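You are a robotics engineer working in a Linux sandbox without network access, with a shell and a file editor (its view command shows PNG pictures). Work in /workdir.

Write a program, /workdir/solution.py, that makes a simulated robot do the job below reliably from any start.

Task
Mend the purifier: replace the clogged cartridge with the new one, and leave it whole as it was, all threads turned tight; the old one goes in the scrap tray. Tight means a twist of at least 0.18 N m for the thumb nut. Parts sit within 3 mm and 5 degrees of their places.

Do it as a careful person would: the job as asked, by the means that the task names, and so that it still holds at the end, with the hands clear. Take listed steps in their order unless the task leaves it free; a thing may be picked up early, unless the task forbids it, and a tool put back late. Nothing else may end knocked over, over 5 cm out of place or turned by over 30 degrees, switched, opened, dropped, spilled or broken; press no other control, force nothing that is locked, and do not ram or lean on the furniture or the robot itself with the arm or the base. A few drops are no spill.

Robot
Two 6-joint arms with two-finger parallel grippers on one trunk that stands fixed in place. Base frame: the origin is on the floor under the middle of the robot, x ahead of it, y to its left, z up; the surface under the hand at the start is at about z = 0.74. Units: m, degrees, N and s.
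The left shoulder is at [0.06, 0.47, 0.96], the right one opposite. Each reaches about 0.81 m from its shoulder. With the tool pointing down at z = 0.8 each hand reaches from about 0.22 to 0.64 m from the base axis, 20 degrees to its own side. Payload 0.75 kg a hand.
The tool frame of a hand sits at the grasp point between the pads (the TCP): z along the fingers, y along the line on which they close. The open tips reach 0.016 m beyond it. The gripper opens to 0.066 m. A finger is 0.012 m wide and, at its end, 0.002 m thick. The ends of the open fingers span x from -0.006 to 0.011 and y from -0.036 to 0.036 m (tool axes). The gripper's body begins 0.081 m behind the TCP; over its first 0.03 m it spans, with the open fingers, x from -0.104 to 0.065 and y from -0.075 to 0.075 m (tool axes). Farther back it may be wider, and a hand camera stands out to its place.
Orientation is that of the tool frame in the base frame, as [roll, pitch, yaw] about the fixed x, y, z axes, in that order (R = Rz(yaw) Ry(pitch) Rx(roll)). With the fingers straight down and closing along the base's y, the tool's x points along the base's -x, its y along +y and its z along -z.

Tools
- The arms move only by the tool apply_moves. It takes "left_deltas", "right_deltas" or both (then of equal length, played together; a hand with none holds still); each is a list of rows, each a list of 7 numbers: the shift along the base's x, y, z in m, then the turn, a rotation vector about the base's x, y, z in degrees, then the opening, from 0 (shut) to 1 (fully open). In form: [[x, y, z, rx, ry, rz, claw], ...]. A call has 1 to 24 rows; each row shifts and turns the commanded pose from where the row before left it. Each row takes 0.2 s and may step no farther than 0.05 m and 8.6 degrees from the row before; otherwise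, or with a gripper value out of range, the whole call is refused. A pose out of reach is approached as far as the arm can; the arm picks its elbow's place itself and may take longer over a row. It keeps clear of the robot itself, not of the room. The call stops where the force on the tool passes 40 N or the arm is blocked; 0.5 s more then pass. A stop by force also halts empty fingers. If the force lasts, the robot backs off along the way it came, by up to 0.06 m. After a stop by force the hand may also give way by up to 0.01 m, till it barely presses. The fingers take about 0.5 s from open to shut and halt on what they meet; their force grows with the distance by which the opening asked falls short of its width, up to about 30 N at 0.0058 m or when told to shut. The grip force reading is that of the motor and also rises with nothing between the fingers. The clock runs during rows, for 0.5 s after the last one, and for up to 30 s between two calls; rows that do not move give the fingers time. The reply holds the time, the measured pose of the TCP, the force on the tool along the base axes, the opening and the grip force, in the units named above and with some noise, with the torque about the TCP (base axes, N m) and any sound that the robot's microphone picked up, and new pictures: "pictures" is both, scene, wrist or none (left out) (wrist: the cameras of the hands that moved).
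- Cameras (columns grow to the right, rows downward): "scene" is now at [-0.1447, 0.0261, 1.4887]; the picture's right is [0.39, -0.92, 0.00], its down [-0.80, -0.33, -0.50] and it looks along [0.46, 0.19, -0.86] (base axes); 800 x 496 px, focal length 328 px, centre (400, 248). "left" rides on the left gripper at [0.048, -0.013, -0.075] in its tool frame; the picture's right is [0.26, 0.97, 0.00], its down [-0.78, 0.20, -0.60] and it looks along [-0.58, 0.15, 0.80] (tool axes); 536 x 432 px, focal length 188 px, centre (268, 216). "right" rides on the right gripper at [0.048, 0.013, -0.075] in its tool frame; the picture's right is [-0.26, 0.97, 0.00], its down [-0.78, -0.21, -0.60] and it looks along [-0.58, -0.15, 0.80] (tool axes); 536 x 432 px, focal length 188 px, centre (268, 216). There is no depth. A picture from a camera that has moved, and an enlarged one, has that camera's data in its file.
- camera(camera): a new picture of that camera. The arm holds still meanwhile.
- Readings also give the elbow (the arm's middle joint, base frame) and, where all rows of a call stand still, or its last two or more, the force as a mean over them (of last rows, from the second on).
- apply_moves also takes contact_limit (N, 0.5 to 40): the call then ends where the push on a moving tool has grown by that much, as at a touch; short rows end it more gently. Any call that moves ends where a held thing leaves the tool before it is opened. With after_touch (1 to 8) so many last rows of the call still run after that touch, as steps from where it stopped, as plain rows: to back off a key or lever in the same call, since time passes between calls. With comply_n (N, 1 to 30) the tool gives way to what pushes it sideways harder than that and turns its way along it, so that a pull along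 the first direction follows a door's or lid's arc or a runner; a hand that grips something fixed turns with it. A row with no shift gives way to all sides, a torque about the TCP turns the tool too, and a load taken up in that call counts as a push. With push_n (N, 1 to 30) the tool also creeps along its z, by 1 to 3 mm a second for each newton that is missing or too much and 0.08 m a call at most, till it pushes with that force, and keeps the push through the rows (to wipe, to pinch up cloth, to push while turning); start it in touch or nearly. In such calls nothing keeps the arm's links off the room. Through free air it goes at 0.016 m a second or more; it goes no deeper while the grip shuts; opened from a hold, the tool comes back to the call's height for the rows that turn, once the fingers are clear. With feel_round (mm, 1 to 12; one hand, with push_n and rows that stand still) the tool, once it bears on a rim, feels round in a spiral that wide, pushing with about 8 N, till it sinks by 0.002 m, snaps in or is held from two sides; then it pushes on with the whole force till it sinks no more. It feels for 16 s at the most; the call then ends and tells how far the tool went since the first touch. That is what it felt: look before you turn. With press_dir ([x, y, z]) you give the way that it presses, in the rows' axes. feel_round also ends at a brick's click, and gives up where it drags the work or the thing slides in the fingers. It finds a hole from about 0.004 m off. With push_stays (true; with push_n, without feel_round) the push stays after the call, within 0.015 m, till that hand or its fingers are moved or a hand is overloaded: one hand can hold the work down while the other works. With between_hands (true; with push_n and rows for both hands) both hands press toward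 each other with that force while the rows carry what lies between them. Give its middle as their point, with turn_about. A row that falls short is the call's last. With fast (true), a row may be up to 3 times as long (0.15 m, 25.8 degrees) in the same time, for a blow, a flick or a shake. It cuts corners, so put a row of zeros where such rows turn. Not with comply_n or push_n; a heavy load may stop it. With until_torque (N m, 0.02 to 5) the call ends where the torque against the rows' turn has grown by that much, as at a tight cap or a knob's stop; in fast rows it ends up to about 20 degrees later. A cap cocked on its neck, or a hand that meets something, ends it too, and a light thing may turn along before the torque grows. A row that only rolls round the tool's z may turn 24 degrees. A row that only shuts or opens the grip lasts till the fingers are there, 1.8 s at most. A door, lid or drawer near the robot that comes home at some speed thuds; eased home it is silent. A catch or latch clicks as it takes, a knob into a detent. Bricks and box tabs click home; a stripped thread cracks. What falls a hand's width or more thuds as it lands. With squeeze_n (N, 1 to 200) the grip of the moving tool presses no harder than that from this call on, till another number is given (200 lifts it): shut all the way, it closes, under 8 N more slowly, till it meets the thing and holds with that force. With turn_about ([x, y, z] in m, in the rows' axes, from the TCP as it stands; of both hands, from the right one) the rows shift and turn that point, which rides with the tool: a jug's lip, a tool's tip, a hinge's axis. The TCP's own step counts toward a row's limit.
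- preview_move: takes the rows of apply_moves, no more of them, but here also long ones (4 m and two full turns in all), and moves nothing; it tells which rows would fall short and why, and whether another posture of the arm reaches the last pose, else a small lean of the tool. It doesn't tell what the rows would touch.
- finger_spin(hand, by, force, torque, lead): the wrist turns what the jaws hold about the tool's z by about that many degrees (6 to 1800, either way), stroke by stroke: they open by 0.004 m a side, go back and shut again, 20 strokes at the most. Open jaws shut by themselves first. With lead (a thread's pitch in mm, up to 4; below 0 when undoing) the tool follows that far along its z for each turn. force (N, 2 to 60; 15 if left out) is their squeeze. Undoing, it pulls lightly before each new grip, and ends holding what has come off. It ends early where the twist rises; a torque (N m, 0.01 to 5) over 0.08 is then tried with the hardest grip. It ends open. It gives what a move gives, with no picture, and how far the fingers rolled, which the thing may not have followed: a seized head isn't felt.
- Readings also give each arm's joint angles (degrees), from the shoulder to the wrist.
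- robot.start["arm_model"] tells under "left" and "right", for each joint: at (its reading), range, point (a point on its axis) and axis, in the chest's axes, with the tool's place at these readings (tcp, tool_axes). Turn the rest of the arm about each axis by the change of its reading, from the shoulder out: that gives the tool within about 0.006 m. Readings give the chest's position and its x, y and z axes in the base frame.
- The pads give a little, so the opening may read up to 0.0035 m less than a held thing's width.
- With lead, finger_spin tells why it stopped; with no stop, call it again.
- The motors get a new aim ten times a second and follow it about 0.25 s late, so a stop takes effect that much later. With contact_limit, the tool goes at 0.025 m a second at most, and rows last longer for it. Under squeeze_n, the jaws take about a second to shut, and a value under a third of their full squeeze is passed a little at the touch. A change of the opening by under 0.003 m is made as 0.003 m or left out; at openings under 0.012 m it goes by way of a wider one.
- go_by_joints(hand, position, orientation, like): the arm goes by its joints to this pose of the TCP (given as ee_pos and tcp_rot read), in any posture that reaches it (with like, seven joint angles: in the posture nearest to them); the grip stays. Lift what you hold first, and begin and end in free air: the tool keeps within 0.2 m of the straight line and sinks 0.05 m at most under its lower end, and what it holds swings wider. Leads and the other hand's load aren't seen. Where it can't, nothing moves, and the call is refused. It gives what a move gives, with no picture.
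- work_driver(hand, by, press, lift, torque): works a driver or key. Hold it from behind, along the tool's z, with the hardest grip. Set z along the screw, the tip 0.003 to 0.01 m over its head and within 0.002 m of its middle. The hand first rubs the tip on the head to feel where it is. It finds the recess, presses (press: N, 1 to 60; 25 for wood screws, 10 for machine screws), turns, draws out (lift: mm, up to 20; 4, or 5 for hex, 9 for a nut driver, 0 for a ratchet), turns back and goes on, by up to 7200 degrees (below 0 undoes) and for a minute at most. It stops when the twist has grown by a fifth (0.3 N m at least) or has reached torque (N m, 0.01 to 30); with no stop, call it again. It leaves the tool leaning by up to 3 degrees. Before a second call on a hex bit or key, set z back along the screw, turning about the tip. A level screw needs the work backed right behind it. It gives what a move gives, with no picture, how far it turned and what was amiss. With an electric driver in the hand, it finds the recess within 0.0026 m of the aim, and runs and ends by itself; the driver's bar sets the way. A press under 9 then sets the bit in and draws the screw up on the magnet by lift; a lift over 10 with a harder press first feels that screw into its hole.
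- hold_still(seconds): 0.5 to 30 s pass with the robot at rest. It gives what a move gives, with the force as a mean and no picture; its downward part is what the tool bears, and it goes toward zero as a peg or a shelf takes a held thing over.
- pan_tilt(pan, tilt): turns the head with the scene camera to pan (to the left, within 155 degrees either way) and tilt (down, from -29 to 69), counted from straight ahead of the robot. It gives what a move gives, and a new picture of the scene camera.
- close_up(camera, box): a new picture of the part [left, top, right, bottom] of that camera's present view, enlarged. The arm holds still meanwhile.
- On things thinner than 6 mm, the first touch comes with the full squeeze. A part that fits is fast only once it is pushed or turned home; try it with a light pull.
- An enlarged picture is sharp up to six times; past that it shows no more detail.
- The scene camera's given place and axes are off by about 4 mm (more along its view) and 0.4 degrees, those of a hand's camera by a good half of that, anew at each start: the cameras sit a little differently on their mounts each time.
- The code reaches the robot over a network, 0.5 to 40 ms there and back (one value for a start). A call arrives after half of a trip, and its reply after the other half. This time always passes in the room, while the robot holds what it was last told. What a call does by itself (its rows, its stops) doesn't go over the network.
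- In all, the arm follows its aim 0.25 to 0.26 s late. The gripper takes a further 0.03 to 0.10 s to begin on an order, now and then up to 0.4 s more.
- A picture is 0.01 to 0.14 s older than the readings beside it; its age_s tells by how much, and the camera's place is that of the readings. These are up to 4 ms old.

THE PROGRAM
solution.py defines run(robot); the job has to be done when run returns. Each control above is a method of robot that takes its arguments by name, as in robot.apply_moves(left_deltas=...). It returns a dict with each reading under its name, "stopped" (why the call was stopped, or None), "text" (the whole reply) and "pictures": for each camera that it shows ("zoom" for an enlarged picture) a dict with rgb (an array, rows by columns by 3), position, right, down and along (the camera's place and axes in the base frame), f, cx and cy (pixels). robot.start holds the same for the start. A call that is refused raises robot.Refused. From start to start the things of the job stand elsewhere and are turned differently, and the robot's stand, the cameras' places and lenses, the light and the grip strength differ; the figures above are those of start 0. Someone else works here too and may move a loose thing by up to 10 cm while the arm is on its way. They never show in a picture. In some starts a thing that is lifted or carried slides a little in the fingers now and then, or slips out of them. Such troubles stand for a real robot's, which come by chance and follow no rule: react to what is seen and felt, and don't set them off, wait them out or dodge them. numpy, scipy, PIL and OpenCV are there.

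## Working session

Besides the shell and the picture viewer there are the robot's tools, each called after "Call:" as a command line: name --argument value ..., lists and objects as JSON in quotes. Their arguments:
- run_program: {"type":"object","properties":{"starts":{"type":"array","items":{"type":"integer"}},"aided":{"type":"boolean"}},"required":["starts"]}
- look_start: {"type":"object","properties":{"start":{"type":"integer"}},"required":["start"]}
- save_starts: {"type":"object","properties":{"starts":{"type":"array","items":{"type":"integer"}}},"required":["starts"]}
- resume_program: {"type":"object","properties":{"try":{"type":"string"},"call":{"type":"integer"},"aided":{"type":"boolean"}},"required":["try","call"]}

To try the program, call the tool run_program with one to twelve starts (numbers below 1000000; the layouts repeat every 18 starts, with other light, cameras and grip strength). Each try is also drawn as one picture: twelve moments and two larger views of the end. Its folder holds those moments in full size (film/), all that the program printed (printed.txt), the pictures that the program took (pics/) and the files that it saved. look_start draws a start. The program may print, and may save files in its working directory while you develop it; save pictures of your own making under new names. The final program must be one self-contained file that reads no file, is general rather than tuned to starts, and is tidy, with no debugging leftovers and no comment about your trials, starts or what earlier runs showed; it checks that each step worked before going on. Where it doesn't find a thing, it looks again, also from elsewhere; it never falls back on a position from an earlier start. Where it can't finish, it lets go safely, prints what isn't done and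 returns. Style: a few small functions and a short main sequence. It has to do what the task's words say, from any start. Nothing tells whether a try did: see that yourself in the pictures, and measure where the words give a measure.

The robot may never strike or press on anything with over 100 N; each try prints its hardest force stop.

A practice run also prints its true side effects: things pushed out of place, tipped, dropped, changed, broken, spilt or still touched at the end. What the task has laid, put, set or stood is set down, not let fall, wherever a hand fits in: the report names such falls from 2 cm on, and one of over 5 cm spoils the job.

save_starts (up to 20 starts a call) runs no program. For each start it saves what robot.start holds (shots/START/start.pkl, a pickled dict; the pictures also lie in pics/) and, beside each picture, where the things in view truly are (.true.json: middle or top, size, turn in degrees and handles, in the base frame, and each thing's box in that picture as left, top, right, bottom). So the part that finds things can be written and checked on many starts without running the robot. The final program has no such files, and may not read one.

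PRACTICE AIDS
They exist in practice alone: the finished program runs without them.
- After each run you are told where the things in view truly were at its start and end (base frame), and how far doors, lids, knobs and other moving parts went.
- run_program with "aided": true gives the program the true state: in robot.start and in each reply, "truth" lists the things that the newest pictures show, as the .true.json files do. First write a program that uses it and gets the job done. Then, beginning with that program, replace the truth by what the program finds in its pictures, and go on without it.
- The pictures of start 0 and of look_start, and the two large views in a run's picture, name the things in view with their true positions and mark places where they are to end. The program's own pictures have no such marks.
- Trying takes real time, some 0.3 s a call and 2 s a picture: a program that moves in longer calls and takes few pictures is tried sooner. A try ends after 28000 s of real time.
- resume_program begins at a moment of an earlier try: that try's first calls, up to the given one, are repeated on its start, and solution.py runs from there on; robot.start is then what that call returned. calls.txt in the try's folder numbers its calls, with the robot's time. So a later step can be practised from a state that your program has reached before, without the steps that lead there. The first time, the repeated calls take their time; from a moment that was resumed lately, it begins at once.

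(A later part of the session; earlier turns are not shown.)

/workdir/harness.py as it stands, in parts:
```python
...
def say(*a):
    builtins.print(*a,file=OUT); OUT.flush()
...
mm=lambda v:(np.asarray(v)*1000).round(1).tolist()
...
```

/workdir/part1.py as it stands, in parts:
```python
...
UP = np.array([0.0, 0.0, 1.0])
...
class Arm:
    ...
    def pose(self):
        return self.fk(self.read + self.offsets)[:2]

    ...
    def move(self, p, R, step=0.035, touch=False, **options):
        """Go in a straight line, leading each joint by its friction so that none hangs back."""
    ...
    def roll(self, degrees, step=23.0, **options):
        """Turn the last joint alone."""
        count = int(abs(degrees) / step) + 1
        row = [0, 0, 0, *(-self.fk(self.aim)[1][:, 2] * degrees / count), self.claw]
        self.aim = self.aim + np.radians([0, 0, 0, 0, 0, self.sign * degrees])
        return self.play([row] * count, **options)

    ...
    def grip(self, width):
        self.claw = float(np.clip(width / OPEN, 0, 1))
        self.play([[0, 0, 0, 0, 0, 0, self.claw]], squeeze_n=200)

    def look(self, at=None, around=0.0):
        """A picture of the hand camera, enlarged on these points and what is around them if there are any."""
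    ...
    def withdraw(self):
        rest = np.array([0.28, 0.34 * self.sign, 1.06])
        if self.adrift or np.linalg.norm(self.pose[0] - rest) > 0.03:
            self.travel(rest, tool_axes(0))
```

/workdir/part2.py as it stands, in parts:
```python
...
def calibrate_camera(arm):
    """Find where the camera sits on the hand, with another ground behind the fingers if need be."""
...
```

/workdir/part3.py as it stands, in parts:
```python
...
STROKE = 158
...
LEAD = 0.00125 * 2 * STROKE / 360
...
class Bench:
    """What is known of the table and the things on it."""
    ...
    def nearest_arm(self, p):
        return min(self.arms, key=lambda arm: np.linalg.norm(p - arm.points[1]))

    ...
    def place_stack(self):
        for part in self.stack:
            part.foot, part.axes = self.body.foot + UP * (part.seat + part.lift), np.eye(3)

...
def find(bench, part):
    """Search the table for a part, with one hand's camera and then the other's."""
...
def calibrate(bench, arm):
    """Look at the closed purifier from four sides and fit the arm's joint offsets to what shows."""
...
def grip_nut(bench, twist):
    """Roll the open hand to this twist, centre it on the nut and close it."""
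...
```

```bash
cd /workdir && cat part2.py
```

```text
class View:
    """A hand camera's picture, with the camera's calibrated place."""

    def __init__(self, arm, picture):
        self.arm, self.rgb, self.width = arm, picture["rgb"], arm.width
        self.f, self.centre = picture["f"], np.array([picture["cx"], picture["cy"]]) - 0.5
        R = camera_axes(picture) @ arm.eye_axes.T
        self.read = arm.read = arm.ik(picture["position"] - R @ arm.given_eye, R, arm.read)
        self.place()
        self.find_edges()

    def find_edges(self):
        self.log = np.log(cv2.GaussianBlur(self.rgb.astype(np.float32), (0, 0), 1.0) + 15)
        self.slopes = [cv2.Sobel(self.log, -1, *order) / 8 for order in ((1, 0), (0, 1))]

    def coarse(self, X, size):
        """This view, shrunk so that a pixel spans at least this size at X."""
        shrink, view = min((X - self.eye) @ self.axes[:, 2] / self.f / size, 1.0), copy.copy(self)
        view.rgb = cv2.resize(self.rgb, None, fx=max(shrink, 0.05), fy=max(shrink, 0.05), interpolation=cv2.INTER_AREA)
        view.f, view.centre = self.f * shrink, (self.centre + 0.5) * shrink - 0.5
        view.find_edges()
        return view

    def place(self):
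        self.tcp, self.tool = self.arm.fk(self.read + self.arm.offsets)[:2]
        self.eye, self.axes = self.tcp + self.tool @ self.arm.eye, self.tool @ self.arm.eye_axes

    def pixel(self, X):
        seen = (X - self.eye) @ self.axes
        return seen[..., :2] / np.maximum(seen[..., 2:], 1e-3) * self.f + self.centre

    def sample(self, image, uv):
        uv = uv.astype(np.float32)
        return cv2.remap(image, uv[..., 0], uv[..., 1], cv2.INTER_LINEAR)

    def edge(self, uv, normal):
        """Colour change across an edge, for rows of pixels with one normal to a row."""
        gx, gy = (self.sample(slope, uv) for slope in self.slopes)
        return np.linalg.norm(gx * normal[:, None, :1] + gy * normal[:, None, 1:], axis=-1)

    def shows(self, X):
        """Which points lie in the picture and not behind a finger."""
        uv = self.pixel(X)
        shown = np.all((uv > 3) & (uv < np.array(self.rgb.shape[1::-1]) - 4), axis=-1)
        for side in (1, -1):
            start, end = (((P - self.tcp) @ self.tool) * [1, side, 1] - [0, self.width / 2, 0] for P in (X, self.eye))
            a, b = (P @ FINGER_PLANES[:, :3].T + FINGER_PLANES[:, 3] - 0.0008 for P in (start, end))
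            share = a / (a - b + 1e-12)
            enter = np.where(a > b, share, 0).max(-1).clip(0)
            leave = np.where(a < b, share, 1).min(-1)
            shown &= enter >= leave
        return shown


FINGER = np.array([(8.7, 0, 16), (-1, 0, 16), (8.7, 2.6, 16), (-1, 2.6, 16), (-26, 6, -50), (-26, 30, -50),
                   (22, 6, -45), (22, 29, -45), (33, 6, -55), (33, 30, -55), (-26, 6, -74), (22, 6, -72),
                   (-26, 34, -74), (22, 34, -72)]) / 1000
FINGER_PLANES = ConvexHull(FINGER).equations


class Shape:
    """A round thing: solid cylinders (radius, foot, top) and the rims (radius, height) that show as edges."""

    def __init__(self, solids, rims, sides=()):
        self.solids, self.rims, self.sides = (
            np.reshape(rows, (-1, size)) / 1000 for rows, size in ((solids, 3), (rims, 2), (sides, 3)))

    def under(self, other, height):
        """This shape with another one set on it at that height."""
        return Shape(*(1000 * np.r_[mine, its + height * (np.arange(its.shape[1]) > 0)] for mine, its in
                       ((self.solids, other.solids), (self.rims, other.rims), (self.sides, other.sides))))

    def hides(self, P, eye):
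        d = eye - P
        hidden = np.zeros(len(P), bool)
        for radius, foot, top in self.solids:
            t0, t1 = np.sort([(foot + 2e-4 - P[:, 2]) / d[:, 2], (top - 2e-4 - P[:, 2]) / d[:, 2]], 0).clip(0, 1)
            t = np.clip(-(P * d)[:, :2].sum(1) / (d * d)[:, :2].sum(1), t0, t1)
            hidden |= (t1 > t0) & (np.linalg.norm((P + t[:, None] * d)[:, :2], axis=1) < radius - 2e-4)
        return hidden

    def outline(self, eye):
        """Points and directions of the edges that show from this eye, in the thing's own axes."""
        P, T = [], []
        for radius, height in self.rims:
            a = np.linspace(0, 2 * np.pi, int(24 + radius * 2500), endpoint=False)
            P.append(np.c_[radius * np.cos(a), radius * np.sin(a), 0 * a + height])
            T.append(np.c_[-np.sin(a), np.cos(a), 0 * a])
        for radius, foot, top in self.sides:
            z = np.arange(foot + 0.001, top, 0.003)
            for a in np.arctan2(eye[1], eye[0]) + np.array([1, -1]) * np.arccos(min(1, radius / np.hypot(*eye[:2]))):
                P.append(np.c_[0 * z + radius * np.cos(a), 0 * z + radius * np.sin(a), z])
                T.append(np.tile(UP, (len(z), 1)))
        P, T = np.concatenate(P), np.concatenate(T)
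        keep = ~self.hides(P, eye)
        return P[keep], T[keep]


def trace(view, shape, p, R, cover=None):
    """The shape's visible edge points at this pose, their pixels and their normals in the picture."""
    P, T = shape.outline((view.eye - p) @ R)
    X, T = P @ R.T + p, T @ R.T
    keep = view.shows(X)
    if cover:
        keep &= ~cover[0].hides((X - cover[1]) @ cover[2], (view.eye - cover[1]) @ cover[2])
    return with_normals(view, X[keep], T[keep])


def with_normals(view, X, T):
    uv = view.pixel(X)
    along = unit(view.pixel(X + 1e-4 * T) - uv + 1e-12)
    return X, uv, np.c_[-along[:, 1], along[:, 0]]


def best_shifts(view, uv, normal, reach):
    """Scores and shifts in the picture, in pixels, that lay these edge points best on real edges."""
    steps = np.linspace(-reach, reach, 2 * int(min(reach, 20)) + 3)
    shifts = np.stack(np.meshgrid(steps, steps), -1).reshape(-1, 2)
    strength = view.edge(uv[::2, None] + shifts, normal[::2])
    score = (strength / (strength + 0.04)).mean(0).reshape(len(steps), -1)
    score = (score * (score == ndimage.maximum_filter(score, 5))).ravel()
    return [(score[peak], shifts[peak]) for peak in np.argsort(-score)[:3]]


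def edge_offsets(view, uv, normal, spread):
    """How far the nearest real edge lies from each point, and how much to trust it."""
    steps = np.arange(-2.5 * spread - 1, 2.5 * spread + 1.1, 0.5)
    strength = view.edge(uv[:, None] + steps[:, None] * normal[:, None], normal)
    a, b, c = strength[:, :-2], strength[:, 1:-1], strength[:, 2:]
    peak = (b > a) & (b >= c)
    offset = np.where(peak, steps[1:-1] + 0.25 * (a - c) / np.minimum(a - 2 * b + c, -1e-9), 0)
    weight = peak * b ** 2 / (b ** 2 + 0.03 ** 2) * np.exp(-0.5 * (offset / spread) ** 2)
    weight /= np.maximum(weight.sum(1, keepdims=True), 1)
    return (weight * offset).sum(1) / (weight.sum(1) + 1e-9), weight.sum(1)


def refine(view, shape, pose, guess, slack, spreads, cover=None):
    """Pull a pose onto the picture's edges; slack is how far its place and tilt may be from the guess."""
    p, R = pose
    for spread in spreads:
        X, uv, normal = trace(view, shape, p, R, cover)
        if len(X) < 20:
            return 0.0, *guess
        offset, weight = edge_offsets(view, uv, normal, spread)
        moves = list(np.eye(3)) + [np.cross(axis, X - p) for axis in R.T[:2]]
        J = np.stack([((view.pixel(X + 1e-5 * move) - uv) * normal).sum(1) / 1e-5 for move in moves], 1)
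        gone = np.r_[p - guess[0], (rotvec(R @ guess[1].T) @ R)[:2]]
        A = J.T * weight / spread ** 2 * min(1, 60 / len(X))
        step = np.linalg.solve(A @ J + np.diag(slack ** -2.0), A @ offset - gone / slack ** 2)
        p, R = p + step[:3], turn(R[:, :2] @ step[3:]) @ R
    return weight.mean(), p, R


def spaced(extent, gap):
    """Evenly spaced values from minus to plus this extent, or just zero if it is small against the gap."""
    count = round(extent / gap)
    return np.arange(-count, count + 1) * extent / max(count, 1)


def fit(view, shape, p, R=np.eye(3), reach=0.01, depth=0.003, tilt=0.001, cover=None):
    """Quality, foot point and axes of a shape that stands within reach of this pose and about at its level."""
    level = UP if view.tool[2, 2] < -0.7 else view.tool[:, 2]
    radius, height = shape.rims.mean(0)
    middle = p + R[:, 2] * height
    coarse, fine = view.coarse(middle, max(0.001, reach / 30)), view.coarse(middle, 0.00025)
    slack, drop = np.r_[0.03 + (depth - 0.03) * np.abs(level), tilt * np.ones(2)], (middle - view.eye) @ level
    starts, fits = [], []
    for zoom, *leans in itertools.product(1 + spaced(depth / abs(drop), 0.0018 / radius),
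                                          *(spaced(extent, 0.003 / height) for extent in slack[3:])):
        ray, axes = (middle - view.eye) * zoom, turn(R[:, :2] @ leans) @ R
        scale = ray @ view.axes[:, 2] / coarse.f
        X, uv, normal = trace(coarse, shape, view.eye + ray - axes[:, 2] * height, axes, cover)
        for score, shift in best_shifts(coarse, uv, normal, reach / scale) if len(X) >= 20 else []:
            moved = ray + view.axes[:, :2] @ shift * scale
            starts.append((score, view.eye + moved * (ray @ level) / (moved @ level) - axes[:, 2] * height, axes))
    for _, *start in sorted(starts, key=lambda start: -start[0])[:3 + len(starts) // 8]:
        start = refine(coarse, shape, start, (p, R), slack, (2, 2, 1.5, 1, 1, 0.7), cover)[1:]
        fits.append(refine(fine, shape, start, (p, R), slack, (3, 2, 1.5, 1, 1), cover))
    return best([(0.0, p, R)] + fits)


def fit_fingers(view, eye):
    """Quality and place of the camera on the hand that lays the open fingertips' outlines on the picture."""
    lines = [((8.7, 0, 16), (-9.6, 0, 0)), ((-0.9, 0, 16), (-7.8, 2.1, -22)), ((8.7, 2.6, 16), (4.5, 9.3, -22))]
    share = np.linspace(0.08, 0.92, 14)[:, None]
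    P = np.concatenate([((a + share * d) / 1000 + [0, view.width / 2, 0]) * [1, s, 1] for s in (1, -1) for a, d in lines])
    T = np.repeat([unit(np.multiply(d, [1, s, 1])) for s in (1, -1) for _, d in lines], len(share), 0)
    for spread in (0, 8, 6, 4, 3, 2, 1.5, 1):
        X, uv, normal = with_normals(view, (P - eye) @ view.tool.T + view.eye, T @ view.tool.T)
        if spread:
            offset, weight = edge_offsets(view, uv, normal, spread)
            weight = weight * view.edge((uv + offset[:, None] * normal)[:, None], normal)[:, 0].clip(0, 0.1) * 10
        else:
            offset, weight = normal @ best_shifts(view, uv, normal, 50)[0][1], np.ones(len(X))
        J = np.stack([((view.pixel(X - 1e-5 * axis) - uv) * normal).sum(1) / 1e-5 for axis in view.tool.T], 1)
        eye = eye + np.linalg.solve(J.T * weight @ J + np.eye(3) * 1e5, J.T * weight @ offset)
    return weight.mean(), eye


def calibrate_camera(arm):
    """Find where the camera sits on the hand, with another ground behind the fingers if need be."""
    for p in (arm.pose[0], np.array([0.3, 0.2 * arm.sign, 1.06])):
        arm.travel(p, tool_axes(0))
        view = arm.look(p - 0.008 * UP, 0.033)
        quality, arm.eye = best(fit_fingers(view, arm.given_eye + arm.eye_axes[:, 2] * depth)
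                                for depth in np.linspace(-0.009, 0.009, 7))
        if quality > 0.65:
            return
    raise Trouble(f"the {arm.side} camera does not show the fingertips clearly")


def calibrate_joints(arm, sights):
    """Find the joint offsets under which all these sights show one upright purifier on the table."""
    seen = [(view.read, (p + 0.13 * R[:, 2] - view.tcp) @ view.tool, R[:, 2] @ view.tool) for view, p, R in sights]

    def misfit(x):
        errors = [x[:6] / np.radians([1.0, 1.0, 1.0, 3.0, 3.0, 2.0]), [(x[8] - TABLE) / 0.003]]
        for read, top, axis in seen:
            p, R = arm.fk(read + x[:6])[:2]
            errors += [(p + R @ top - x[6:] - 0.13 * UP) / 0.0004, (R @ axis)[:2] / 0.002]
        return np.concatenate(errors)

    x = least_squares(misfit, np.r_[arm.offsets, sights[0][1]], loss="soft_l1", x_scale=0.01).x
    arm.offsets = x[:6]
    for view, _, _ in sights:
        view.place()
    return x[6:]


CLOSED = [(62, 0, 18.3), (58.3, 0, 22), (29, 22, 130.5), (27.5, 130, 132), (14, 137, 147)]
FOOT = Shape(CLOSED, [(62, 18.3), (58.3, 22)])
HEAD = Shape(CLOSED, [(29, 122), (29, 130.5), (4.1, 147)], [(29, 122, 130.5)])
WHOLE = FOOT.under(HEAD, 0)
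ARC = np.linspace(0, np.pi, 17)
SPOUT = np.r_[[(14.5, 46, z) for z in range(30, 105, 10)],
              np.c_[43.5 - 29 * np.cos(ARC), 46 + 0 * ARC, 111 + 26.5 * np.sin(ARC)]] / 1000


def fit_whole(view, near):
    """The closed purifier as seen through a camera whose tilt is not known yet."""
    foot, axes = fit(view, FOOT, near, reach=0.06, depth=0.02, tilt=0.05)[1:]
    head = fit(view, HEAD, foot, axes, reach=0.015, depth=0.01)[1] + 0.13 * axes[:, 2]
    pose = foot, align(UP, head - foot)
    return refine(view, WHOLE, pose, pose, np.array([0.02, 0.02, 0.02, 0.1, 0.1]), (5, 4, 3, 3, 2, 2, 1.5, 1, 1, 1))


def find_spout(views, foot):
    """The spout's path from the purifier's foot: the turn at which edges run along it rather than across."""
    def score(path):
        X, T, total = path + foot, unit(np.gradient(path, axis=0)), 0.0
        for view in views:
            keep = view.shows(X) & ~WHOLE.hides(path, view.eye - foot)
            if keep.any():
                _, uv, normal = with_normals(view, X[keep], T[keep])
                half = 0.004 * view.f / ((X[keep] - view.eye) @ view.axes[:, 2:])
                band = uv[:, None] + normal[:, None] * (half * np.linspace(-1, 1, 13))[..., None]
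                along = (view.edge(band, normal) - view.edge(band, normal[:, ::-1] * [1, -1])).mean(1)
                total += (along / (np.abs(along) + 0.05)).sum()
        return total

    return max((SPOUT @ turn(UP * yaw).T for yaw in np.radians(np.arange(0, 360, 3))), key=score)


CELL = 0.005
GRID = np.stack(np.meshgrid(np.arange(0.15, 0.7, CELL), np.arange(-0.6, 0.6, CELL), [TABLE], indexing="ij"), -1)[:, :, 0]


def from_above(view, height=0.0):
    """Which cells show at this height, and how much redder, bluer and lighter than the table they are."""
    X = GRID + UP * height
    shown = view.shows(X)
    red, green, blue = np.moveaxis(view.sample(view.log, view.pixel(X)), -1, 0)
    tint = np.stack([red - green, blue - green, green])
    if not shown.any():
        return shown, *tint
    wood = shown & (tint[1] <= np.percentile(tint[1][shown], 45))
    return shown, *(tint - np.median(tint[:, wood], axis=1)[:, None, None])


def blur(values, shown, size):
    return ndimage.gaussian_filter(1.0 * values * shown, size / CELL) / (ndimage.gaussian_filter(1.0 * shown, size / CELL) + 1e-3)


def patches(view, radius, height):
    """Points of the table over which something of about this size stands out, the clearest first."""
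    shown, red, blue, light = from_above(view, height)
    odd = ((np.abs(blue) > 0.14) | (light < -0.7)) & (red < 0.25)
    score = (blur(odd, shown, 0.5 * radius) - blur(odd, shown, 1.5 * radius)) * shown
    peaks = (score == ndimage.maximum_filter(score, 7)) & (score > 0.2)
    return GRID[peaks][np.argsort(-score[peaks])]


def room_on_table(views):
    """For each cell, how far the bare table reaches around it."""
    bare = np.zeros(GRID.shape[:2], bool)
    for view in views:
        shown, red, blue, light = from_above(view)
        bare |= shown & (blur(red, shown, 0.005) < 0.05) & (np.abs(blur(blue, shown, 0.004)) < 0.12) & (light > -0.6)
    return ndimage.distance_transform_edt(np.pad(ndimage.binary_opening(bare), 1))[1:-1, 1:-1] * CELL


def tray_middle(view):
    """The middle of the red tray's floor, and how much of the tray shows around it."""
    shown, red, _, _ = from_above(view, 0.02)
    inside = ndimage.distance_transform_edt(ndimage.binary_closing(shown & (red > 0.25))) * CELL
    cell = np.unravel_index(ndimage.gaussian_filter(inside, 2).argmax(), inside.shape)
    return GRID[cell] + UP * 0.004, inside[cell]
```

```bash
cd /workdir && cat harness.py; cat dev/drift.py
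```

```text
import pickle, json, time, os, traceback, builtins
np.set_printoptions(precision=4,suppress=True,linewidth=190)
OUT=open('out.txt','w')
def say(*a):
    builtins.print(*a,file=OUT); OUT.flush()
def print(*a):
    builtins.print(*[str(x)[:110] for x in a]); say('!!',*a)
class Spy:
    def __init__(s,robot,tape=None):
        s.r=robot; s.Refused=robot.Refused; s.n=0; s.old=tape or []; s.start=s.old[0][2] if tape else robot.start
        s.truth=s.start.get('truth'); s.tape=[('start',{},s.start)]; s.cpu=time.process_time()
    def __getattr__(s,name):
        def f(**kw):
            cpu=time.process_time()-s.cpu; s.n+=1
            if s.n<len(s.old):
                assert s.old[s.n][0]==name,(s.n,name,s.old[s.n][0]); r=s.old[s.n][2]
            else: r=getattr(s.r,name)(**kw)
            s.tape.append((name,kw,r)); s.cpu=time.process_time()
            if r.get('truth'): s.truth=r['truth']
            side=kw.get('hand') or ('left' if 'left_deltas' in kw else 'right' if 'right_deltas' in kw else None)
            slow=f'cpu={cpu:.1f}' if cpu>1.5 else ''
            if side:
                extra=r['text'].split('clock:')[0].strip(); arm=ARMS[side]
                opts={k:v for k,v in kw.items() if 'deltas' not in k and k!='hand'}
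                q=np.radians(r[side+'_joint angles'])[JOINTS]; p=np.array(r[side+'_ee_pos']); p=(p+arm.fk(q+arm.offsets)[0]-arm.fk(q)[0]-[0,0,TABLE])*1000
                say(f"   #{s.n} t={r['clock']} {side[0]} p={p.round(1).tolist()} F={r[side+'_wrist_force']} Mz={r[side+'_moment'][2]} j4={r[side+'_joint angles'][3]} j7={r[side+'_joint angles'][6]} w={r[side+'_width']}",opts or '',(r['stopped'] or '').split(' (the readings')[0],extra if extra not in('done','') else '',[(k,v) for k,v in r.items() if k!='text' and isinstance(v,(str,list)) and not k.startswith(('left','right','chest','stopped','truth','head'))] or '',slow)
            else: say(f"   #{s.n} {name}",slow)
            return r
        return f
VIEWS=[]; ARMS={}; FITS=[]
_init=View.__init__
def _view(s,arm,pic):
    _init(s,arm,pic); s.n=arm.robot.n
    VIEWS.append(dict(n=s.n,side=arm.side,pic=pic,width=arm.width,offsets=arm.offsets.copy(),eye=arm.eye.copy(),read=s.read,truth=arm.robot.truth))
View.__init__=_view
_ainit=Arm.__init__
def _arm(s,robot,side): ARMS[side]=s; _ainit(s,robot,side)
Arm.__init__=_arm
mm=lambda v:(np.asarray(v)*1000).round(1).tolist()
_fit=fit; QUIET=[0]
def fit(view,shape,p,R=np.eye(3),reach=0.01,depth=0.003,tilt=0.001,cover=None):
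    out=_fit(view,shape,p,R,reach,depth,tilt,cover)
    FITS.append(dict(n=view.n,shape=(shape.solids,shape.rims,shape.sides),p=p,R=R,args=(reach,depth,tilt),cover=cover and ((cover[0].solids,cover[0].rims,cover[0].sides),cover[1],cover[2]),out=out))
    if not QUIET[0]: say(f'      fit@{view.n} q={out[0]:.2f} moved={mm(out[1]-p)} at={mm(out[1]-[0,0,TABLE])} axis={mm(out[2][:,2])}')
    return out
def _wrap(name,show=False,quiet=False):
    f=globals()[name]
    def g(*a,**k):
        if not quiet: say(f'> {name}',*[getattr(x,'name',None) or getattr(x,'side','') if isinstance(x,(Part,Arm)) else '' for x in a])
        QUIET[0]+=quiet
        try: r=f(*a,**k)
        finally: QUIET[0]-=quiet
        if show: say(f'< {name}',show(r,*a))
        return r
    globals()[name]=g
def tru(name):
    return [(t['name'],t.get('centre'),t.get('yaw'),t.get('tilt')) for t in ARMS['left'].robot.truth or [] if t['name'] in name]
for _n in 'find_tray survey pick hand_over set_down scrap thread unscrew start_nut tighten back_off hover_over_nut'.split(): _wrap(_n)
_wrap('comes_away',lambda r,a:r)
_wrap('see_held',lambda r,a:(mm(a.load.in_hand[0]),mm(a.load.in_hand[1][:,2])))
_wrap('find',lambda r,b,p:(p.foot,p.axes[:,2]))
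_wrap('fit_whole',lambda r,v,n:(v.n,round(r[0],2),r[1],r[2][:,2]),True)
_wrap('calibrate',lambda r,b,a:(r[0],np.degrees(a.offsets)))
_wrap('calibrate_camera',lambda r,a:(mm(a.eye-a.given_eye)))
_wrap('free_spot',lambda r,b,*_:(r,np.degrees(b.lean)))
_wrap('tray_middle',lambda r,v:r)
_wrap('lower',lambda r,a,foot,*_:(mm(r),mm(foot-[0,0,TABLE]),mm(a.load.in_hand[0])))
_wrap('over_rod',lambda r,b,*_:(mm(b.worker.pose[0]+b.worker.pose[1]@b.worker.load.in_hand[0]-b.body.foot),tru(('thumb nut','new cartridge','purifier base'))))
_wrap('take',lambda r,b,a,p:(mm(p.in_hand[0]),mm(p.in_hand[1][:,2])))
_wrap('grip_nut',lambda r,b,t:(mm(b.worker.pose[0]-b.nut.tcp(b.worker.pose[1])),mm(b.nut.lift),tru(('thumb nut','purifier base'))))
_run=run
def run(robot):
    tape=None
    if os.path.exists('/workdir/resume.txt'):
        name,n=open('/workdir/resume.txt').read().split(); tape=pickle.load(open(f'/workdir/runs/{name}/views.pkl','rb'))[2][:int(n)+1]
    robot=Spy(robot,tape)
    try: _run(robot)
    except Exception: say(traceback.format_exc()); print('ERR',traceback.format_exc()[-100:])
    finally: pickle.dump((VIEWS,robot.start,robot.tape,FITS),open('views.pkl','wb'))
# drift.py RUN... : where the purifier moved, by phase (aided runs)
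from lib import *
import re
for run in sys.argv[1:]:
    V,start,tape,F=pickle.load(open('/workdir/runs/'+run+'/views.pkl','rb')); ph={}; cur=''
    for l in open('/workdir/runs/'+run+'/out.txt'):
        if l.startswith('> ') and l.split()[1] in 'survey pick hand_over set_down scrap thread unscrew start_nut tighten back_off'.split(): cur=l.split()[1][:6]+':'+l.split()[-1][:4]
        m=re.match(r'   #(\d+)',l)
        if m: ph[int(m[1])]=cur
    last=None; out=[]
    for i,(n,kw,r) in enumerate(tape):
        for t in r.get('truth') or []:
            if t['name']=='purifier base':
                c=np.r_[np.array(t['centre'][:2])*1000,t['yaw']]
                if last is None: last=c
                if np.abs(c-last).max()>=2.5: out.append(f"{i}{ph.get(i)}{(c-last).round().astype(int).tolist()}".replace(' ','')); last=c
    print(run[9:],*out)
```

```bash
cd /workdir && ls dev; for d in runs/015_start134 runs/015_start124; do grep STROKE $d/out.txt | cut -c1-160; done; cd dev; python drift.py $(cd ../runs; ls -d 014_*) | cut -c1-600
```

```text
cal009.pkl
drift.py
ed.py
exp_move.py
exp_nut.py
exp_roll.py
fit.py
fits.pkl
fo.py
gaps.py
kin.py
lib.py
log.sh
maps.py
moved.py
part1_v1.py
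part1_v2.py
part2_v1.py
part3_v1.py
part3_v2.py
show.py
t1.py
t10.py
t11.py
t12.py
t13.py
t14.py
t15.py
t16.py
t17.py
t18.py
t19.py
t2.py
t20.py
t21.py
t22.py
t23.py
t24.py
t25.py
t26.py
t27.py
t28.py
t29.py
t3.py
t30.py
t31.py
t32.py
t33.py
t34.py
t35.py
t36.py
t37.py
t38.py
t39.py
t4.py
t5.py
t6.py
t7.py
t8.py
t9.py
tail008.py
tail011.py
undefined.py
util.py
STROKE first 1 [0.0, -1.0, 0.0] [1.3, 0.8, 1.7] 1.0 [('thumb nut', [0.417, 0.097, 0.881], -69.0, 0)]
STROKE first 1 [-1.0, 0.0, -1.0] [-0.2, 0.3, 1.1] 1.4 [('thumb nut', [0.415, 0.096, 0.882], -114.0, 0)]
STROKE first 1 [-2.0, -1.0, -2.0] [-0.2, 0.8, 1.1] -0.6 [('thumb nut', [0.414, 0.096, 0.883], -159.0, 0)]
STROKE first -1 [-10.0, -2.0, -9.0] [-9.3, -4.0, -0.7] 0.8 [('thumb nut', [0.404, 0.094, 0.882], -114.0, 0)]
STROKE first -1 [-1.0, 0.0, -2.0] [-1.0, -0.5, -0.3] -0.4 [('thumb nut', [0.403, 0.095, 0.881], -10.0, 0)]
STROKE press 1 [0.0, 0.0, 0.0] [1.5, 0.8, 0.7] 13.1 [('thumb nut', [0.403, 0.095, 0.882], -55.0, 0)]
STROKE press 1 [0.0, 0.0, 0.0] [0.6, 0.2, 0.5] 10.5 [('thumb nut', [0.403, 0.095, 0.883], -100.0, 0)]
STROKE press 1 [0.0, 0.0, 0.0] [2.0, 1.1, 0.5] 12.4 [('thumb nut', [0.403, 0.095, 0.884], -145.0, 0)]
STROKE press -1 [0.0, 0.0, 0.0] [-0.3, -1.0, -1.8] 8.7 [('thumb nut', [0.403, 0.095, 0.883], -100.0, 0)]
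STROKE press -1 [0.0, 0.0, 0.0] [-0.5, -1.6, -1.3] 12.5 [('thumb nut', [0.403, 0.095, 0.882], -56.0, 0)]
STROKE press -1 [0.0, 0.0, 0.0] [-0.1, -1.4, -1.8] 11.3 [('thumb nut', [0.403, 0.095, 0.881], -10.0, 0)]
STROKE light 1 [0.0, 0.0, 0.0] [2.1, -0.8, 2.4] -0.9 [('thumb nut', [0.403, 0.095, 0.882], -55.0, 0)]
STROKE light 1 [0.0, 0.0, 0.0] [2.0, -0.6, 0.9] 0.3 [('thumb nut', [0.403, 0.095, 0.883], -116.0, 0)]
STROKE light 1 [0.0, 0.0, 0.0] [1.3, -0.4, 1.5] 0.4 [('thumb nut', [0.403, 0.095, 0.884], -177.0, 0)]
STROKE light -1 [0.0, 0.0, 0.0] [0.9, -0.8, 1.6] -0.3 [('thumb nut', [0.403, 0.095, 0.883], -121.0, 0)]
STROKE light -1 [0.0, 0.0, 0.0] [18.3, 12.5, 4.4] -2.2 [('thumb nut', [0.403, 0.095, 0.882], 45.0, 0)]
STROKE light -1 [0.0, 0.0, 0.0] [2.7, -0.1, 5.9] 0.1 [('thumb nut', [0.403, 0.095, 0.882], -40.0, 0)]
STROKE ecc 1 [0.0, 0.0, 0.0] [0.5, 0.3, 0.7] 4.4 [('thumb nut', [0.403, 0.095, 0.883], -85.0, 0)]
STROKE ecc 1 [0.0, 0.0, 0.0] [1.0, 0.4, 1.1] 0.3 [('thumb nut', [0.403, 0.095, 0.884], -131.0, 0)]
STROKE ecc 1 [0.0, 0.0, 0.0] [0.9, 0.6, 0.7] 2.1 [('thumb nut', [0.403, 0.095, 0.885], -175.0, 0)]
STROKE ecc -1 [-4.0, 0.0, -5.0] [-4.3, -0.3, -0.5] -0.5 [('thumb nut', [0.398, 0.095, 0.884], -131.0, 0)]
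STROKE ecc -1 [0.0, 0.0, 0.0] [-0.5, -0.2, -0.5] -1.9 [('thumb nut', [0.398, 0.095, 0.883], -86.0, 0)]
STROKE ecc -1 [-2.0, 0.0, -1.0] [-2.4, -1.4, -1.0] 6.7 [('thumb nut', [0.397, 0.095, 0.882], -41.0, 0)]
STROKE first 1 [0.0, 0.0, 0.0] [1.4, 1.1, 1.4] 0.2 [('thumb nut', [0.349, 0.137, 0.881], -87.0, 0)]
STROKE first 1 [0.0, 0.0, 0.0] [1.8, 1.1, 0.9] 6.3 [('thumb nut', [0.349, 0.137, 0.882], -132.0, 0)]
STROKE first 1 [0.0, 0.0, 0.0] [1.1, 0.9, 1.0] 8.1 [('thumb nut', [0.349, 0.137, 0.883], -176.0, 0)]
STROKE first -1 [-5.0, 0.0, -5.0] [-5.5, -1.7, -0.7] 7.4 [('thumb nut', [0.345, 0.137, 0.882], -132.0, 0)]
STROKE first -1 [-6.0, 1.0, -6.0] [-4.9, 0.3, -0.7] 0.2 [('thumb nut', [0.34, 0.139, 0.881], -87.0, 0)]
STROKE press 1 [0.0, 0.0, 0.0] [1.9, -0.2, 0.3] 15.4 [('thumb nut', [0.34, 0.139, 0.882], -132.0, 0)]
STROKE press 1 [0.0, 0.0, 0.0] [1.4, 0.3, 0.2] 15.0 [('thumb nut', [0.34, 0.139, 0.883], -179.0, 0)]
STROKE press 1 [0.0, 0.0, 0.0] [1.7, 0.7, 0.6] 9.8 [('thumb nut', [0.34, 0.139, 0.884], 136.0, 0)]
STROKE press -1 [0.0, 0.0, 0.0] [-0.6, -1.0, -2.6] 10.4 [('thumb nut', [0.34, 0.139, 0.883], 180.0, 0)]
STROKE press -1 [0.0, 0.0, 0.0] [-0.4, -1.8, -2.7] 12.4 [('thumb nut', [0.34, 0.139, 0.882], -133.0, 0)]
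STROKE press -1 [0.0, 0.0, 0.0] [-0.3, -1.6, -2.5] 11.3 [('thumb nut', [0.34, 0.138, 0.881], -87.0, 0)]
STROKE light 1 [0.0, 0.0, 0.0] [0.1, 0.1, 0.8] 1.5 [('thumb nut', [0.34, 0.138, 0.882], -133.0, 0)]
STROKE light 1 [0.0, 0.0, 0.0] [1.6, -0.1, 1.2] 0.4 [('thumb nut', [0.34, 0.138, 0.883], -178.0, 0)]
STROKE light 1 [0.0, 0.0, 0.0] [0.8, 0.4, -0.0] 1.1 [('thumb nut', [0.34, 0.138, 0.884], 122.0, 0)]
STROKE light -1 [0.0, 0.0, 0.0] [-0.1, -0.3, -0.7] 0.1 [('thumb nut', [0.34, 0.138, 0.883], 168.0, 0)]
STROKE light -1 [0.0, 0.0, 0.0] [0.4, -1.7, 0.0] 1.2 [('thumb nut', [0.34, 0.138, 0.882], -133.0, 0)]
STROKE light -1 [0.0, 0.0, 0.0] [0.4, -2.2, 0.1] -0.1 [('thumb nut', [0.34, 0.138, 0.881], -72.0, 0)]
STROKE ecc 1 [0.0, 0.0, 0.0] [0.2, 0.2, 0.7] -0.1 [('thumb nut', [0.34, 0.138, 0.882], -118.0, 0)]
STROKE ecc 1 [0.0, 0.0, 0.0] [0.8, 0.4, 1.0] 5.6 [('thumb nut', [0.34, 0.138, 0.883], -163.0, 0)]
STROKE ecc 1 [0.0, 0.0, 0.0] [0.9, 0.0, 1.1] 6.8 [('thumb nut', [0.34, 0.138, 0.884], 151.0, 0)]
STROKE ecc -1 [0.0, 0.0, -1.0] [-0.2, -0.0, -0.5] -0.7 [('thumb nut', [0.339, 0.139, 0.883], -163.0, 0)]
STROKE ecc -1 [0.0, 0.0, 0.0] [-0.1, -0.0, -0.7] -0.8 [('thumb nut', [0.339, 0.139, 0.882], -116.0, 0)]
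STROKE ecc -1 [-5.0, 1.0, -4.0] [-5.1, -0.8, -0.8] 2.5 [('thumb nut', [0.335, 0.139, 0.881], -72.0, 0)]
120 113unscre:unsc[-3,0,2] 637tighte:tigh[-2,2,-3] 638tighte:tigh[0,2,-4]
121 75unscre:unsc[-3,-3,3] 102unscre:unsc[-5,-6,4] 129unscre:unsc[-4,-8,4] 550tighte:tigh[0,-1,-3] 559tighte:tigh[2,-1,-3] 598tighte:tigh[-1,0,-3]
122 587tighte:tigh[-3,1,-2]
123 352pick:cart[4,4,15] 650tighte:tigh[1,-6,2] 652tighte:tigh[-1,3,1] 664tighte:tigh[0,-3,1]
124 139unscre:unsc[0,3,3] 635tighte:tigh[-6,0,-5] 645tighte:tigh[-5,-1,-6]
125 66unscre:unsc[-2,-3,4] 601tighte:tigh[-2,0,-3]
127 638tighte:tigh[2,0,-3] 666tighte:tigh[2,1,-4]
128 144unscre:unsc[-3,1,3]
130
134 341pick:cart[-6,-2,-5] 602start_:nut[-5,-2,-5] 613tighte:tigh[-8,-1,-10] 623tighte:tigh[-7,2,-8] 632tighte:tigh[-4,2,-5] 656tighte:tigh[-6,1,-5] 667tighte:tigh[0,3,1] 668tighte:tigh[-4,1,-6] 679tighte:tigh[-5,1,-4] 680tighte:tigh[-3,3,-10]
135 562start_:nut[-3,-3,2] 563start_:nut[3,3,0]
137 84unscre:unsc[-1,-3,3] 110unscre:unsc[-2,-4,6]
```

```bash
cd /workdir && cat > dev/exp_nut.py <<'E'


def _exp(robot):
    bench = Bench(robot)
    for arm in sorted(bench.arms, key=lambda arm: -arm.sign * arm.pose[0][1]):
        arm.withdraw()
    for arm in bench.arms:
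        calibrate_camera(arm)
    find(bench, bench.body)
    arm = bench.worker = bench.nearest_arm(bench.body.foot)
    bench.body.foot = calibrate(bench, arm)[0]
    nut = bench.nut
    bench.place_stack()
    def state():
        t = [t for t in robot.truth if t['name'] == 'purifier base']; n = [t for t in robot.truth if t['name'] == 'thumb nut']
        return np.r_[np.r_[np.array(t[0]['centre'][:2]) * 1000, t[0]['yaw']] if t else np.zeros(3), n[0]['centre'][2] * 1000, n[0]['yaw']]
    def stroke(tag, sign, press):
        grip_nut(bench, -sign * STROKE)
        b0 = state(); w = arm.width; p, R = arm.pose
        if press: arm.move(p - UP * press / 1000, R, touch=True)
        f0 = arm.support; z0 = arm.pose[0][2] - p[2]
        arm.roll(sign * STROKE - arm.twist, step=23 if sign > 0 else 15)
        nut.lift += sign * LEAD; w2 = arm.width; f1 = arm.support; z1 = arm.pose[0][2] - p[2]
        arm.grip(nut.opening); z2 = arm.pose[0][2] - p[2]
        arm.look()
        say('STROKE', json.dumps([tag, sign, (state() - b0).round().tolist(), w, w2, [f0, f1], state()[3], mm([z0, z1, z2])]))
    stroke('first', 1, 3)
    stroke('first', 1, 3)
    stroke('first', 1, 3)
    for _ in range(2):
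        for press in (2, 4, 6):
            for k in range(4):
                stroke(f'press{press}', 1 if state()[3] < 882.5 else -1, press)
_run = _exp
E
cat part1.py part2.py part3.py harness.py dev/exp_nut.py > solution.py
```

```text
(no output)
```

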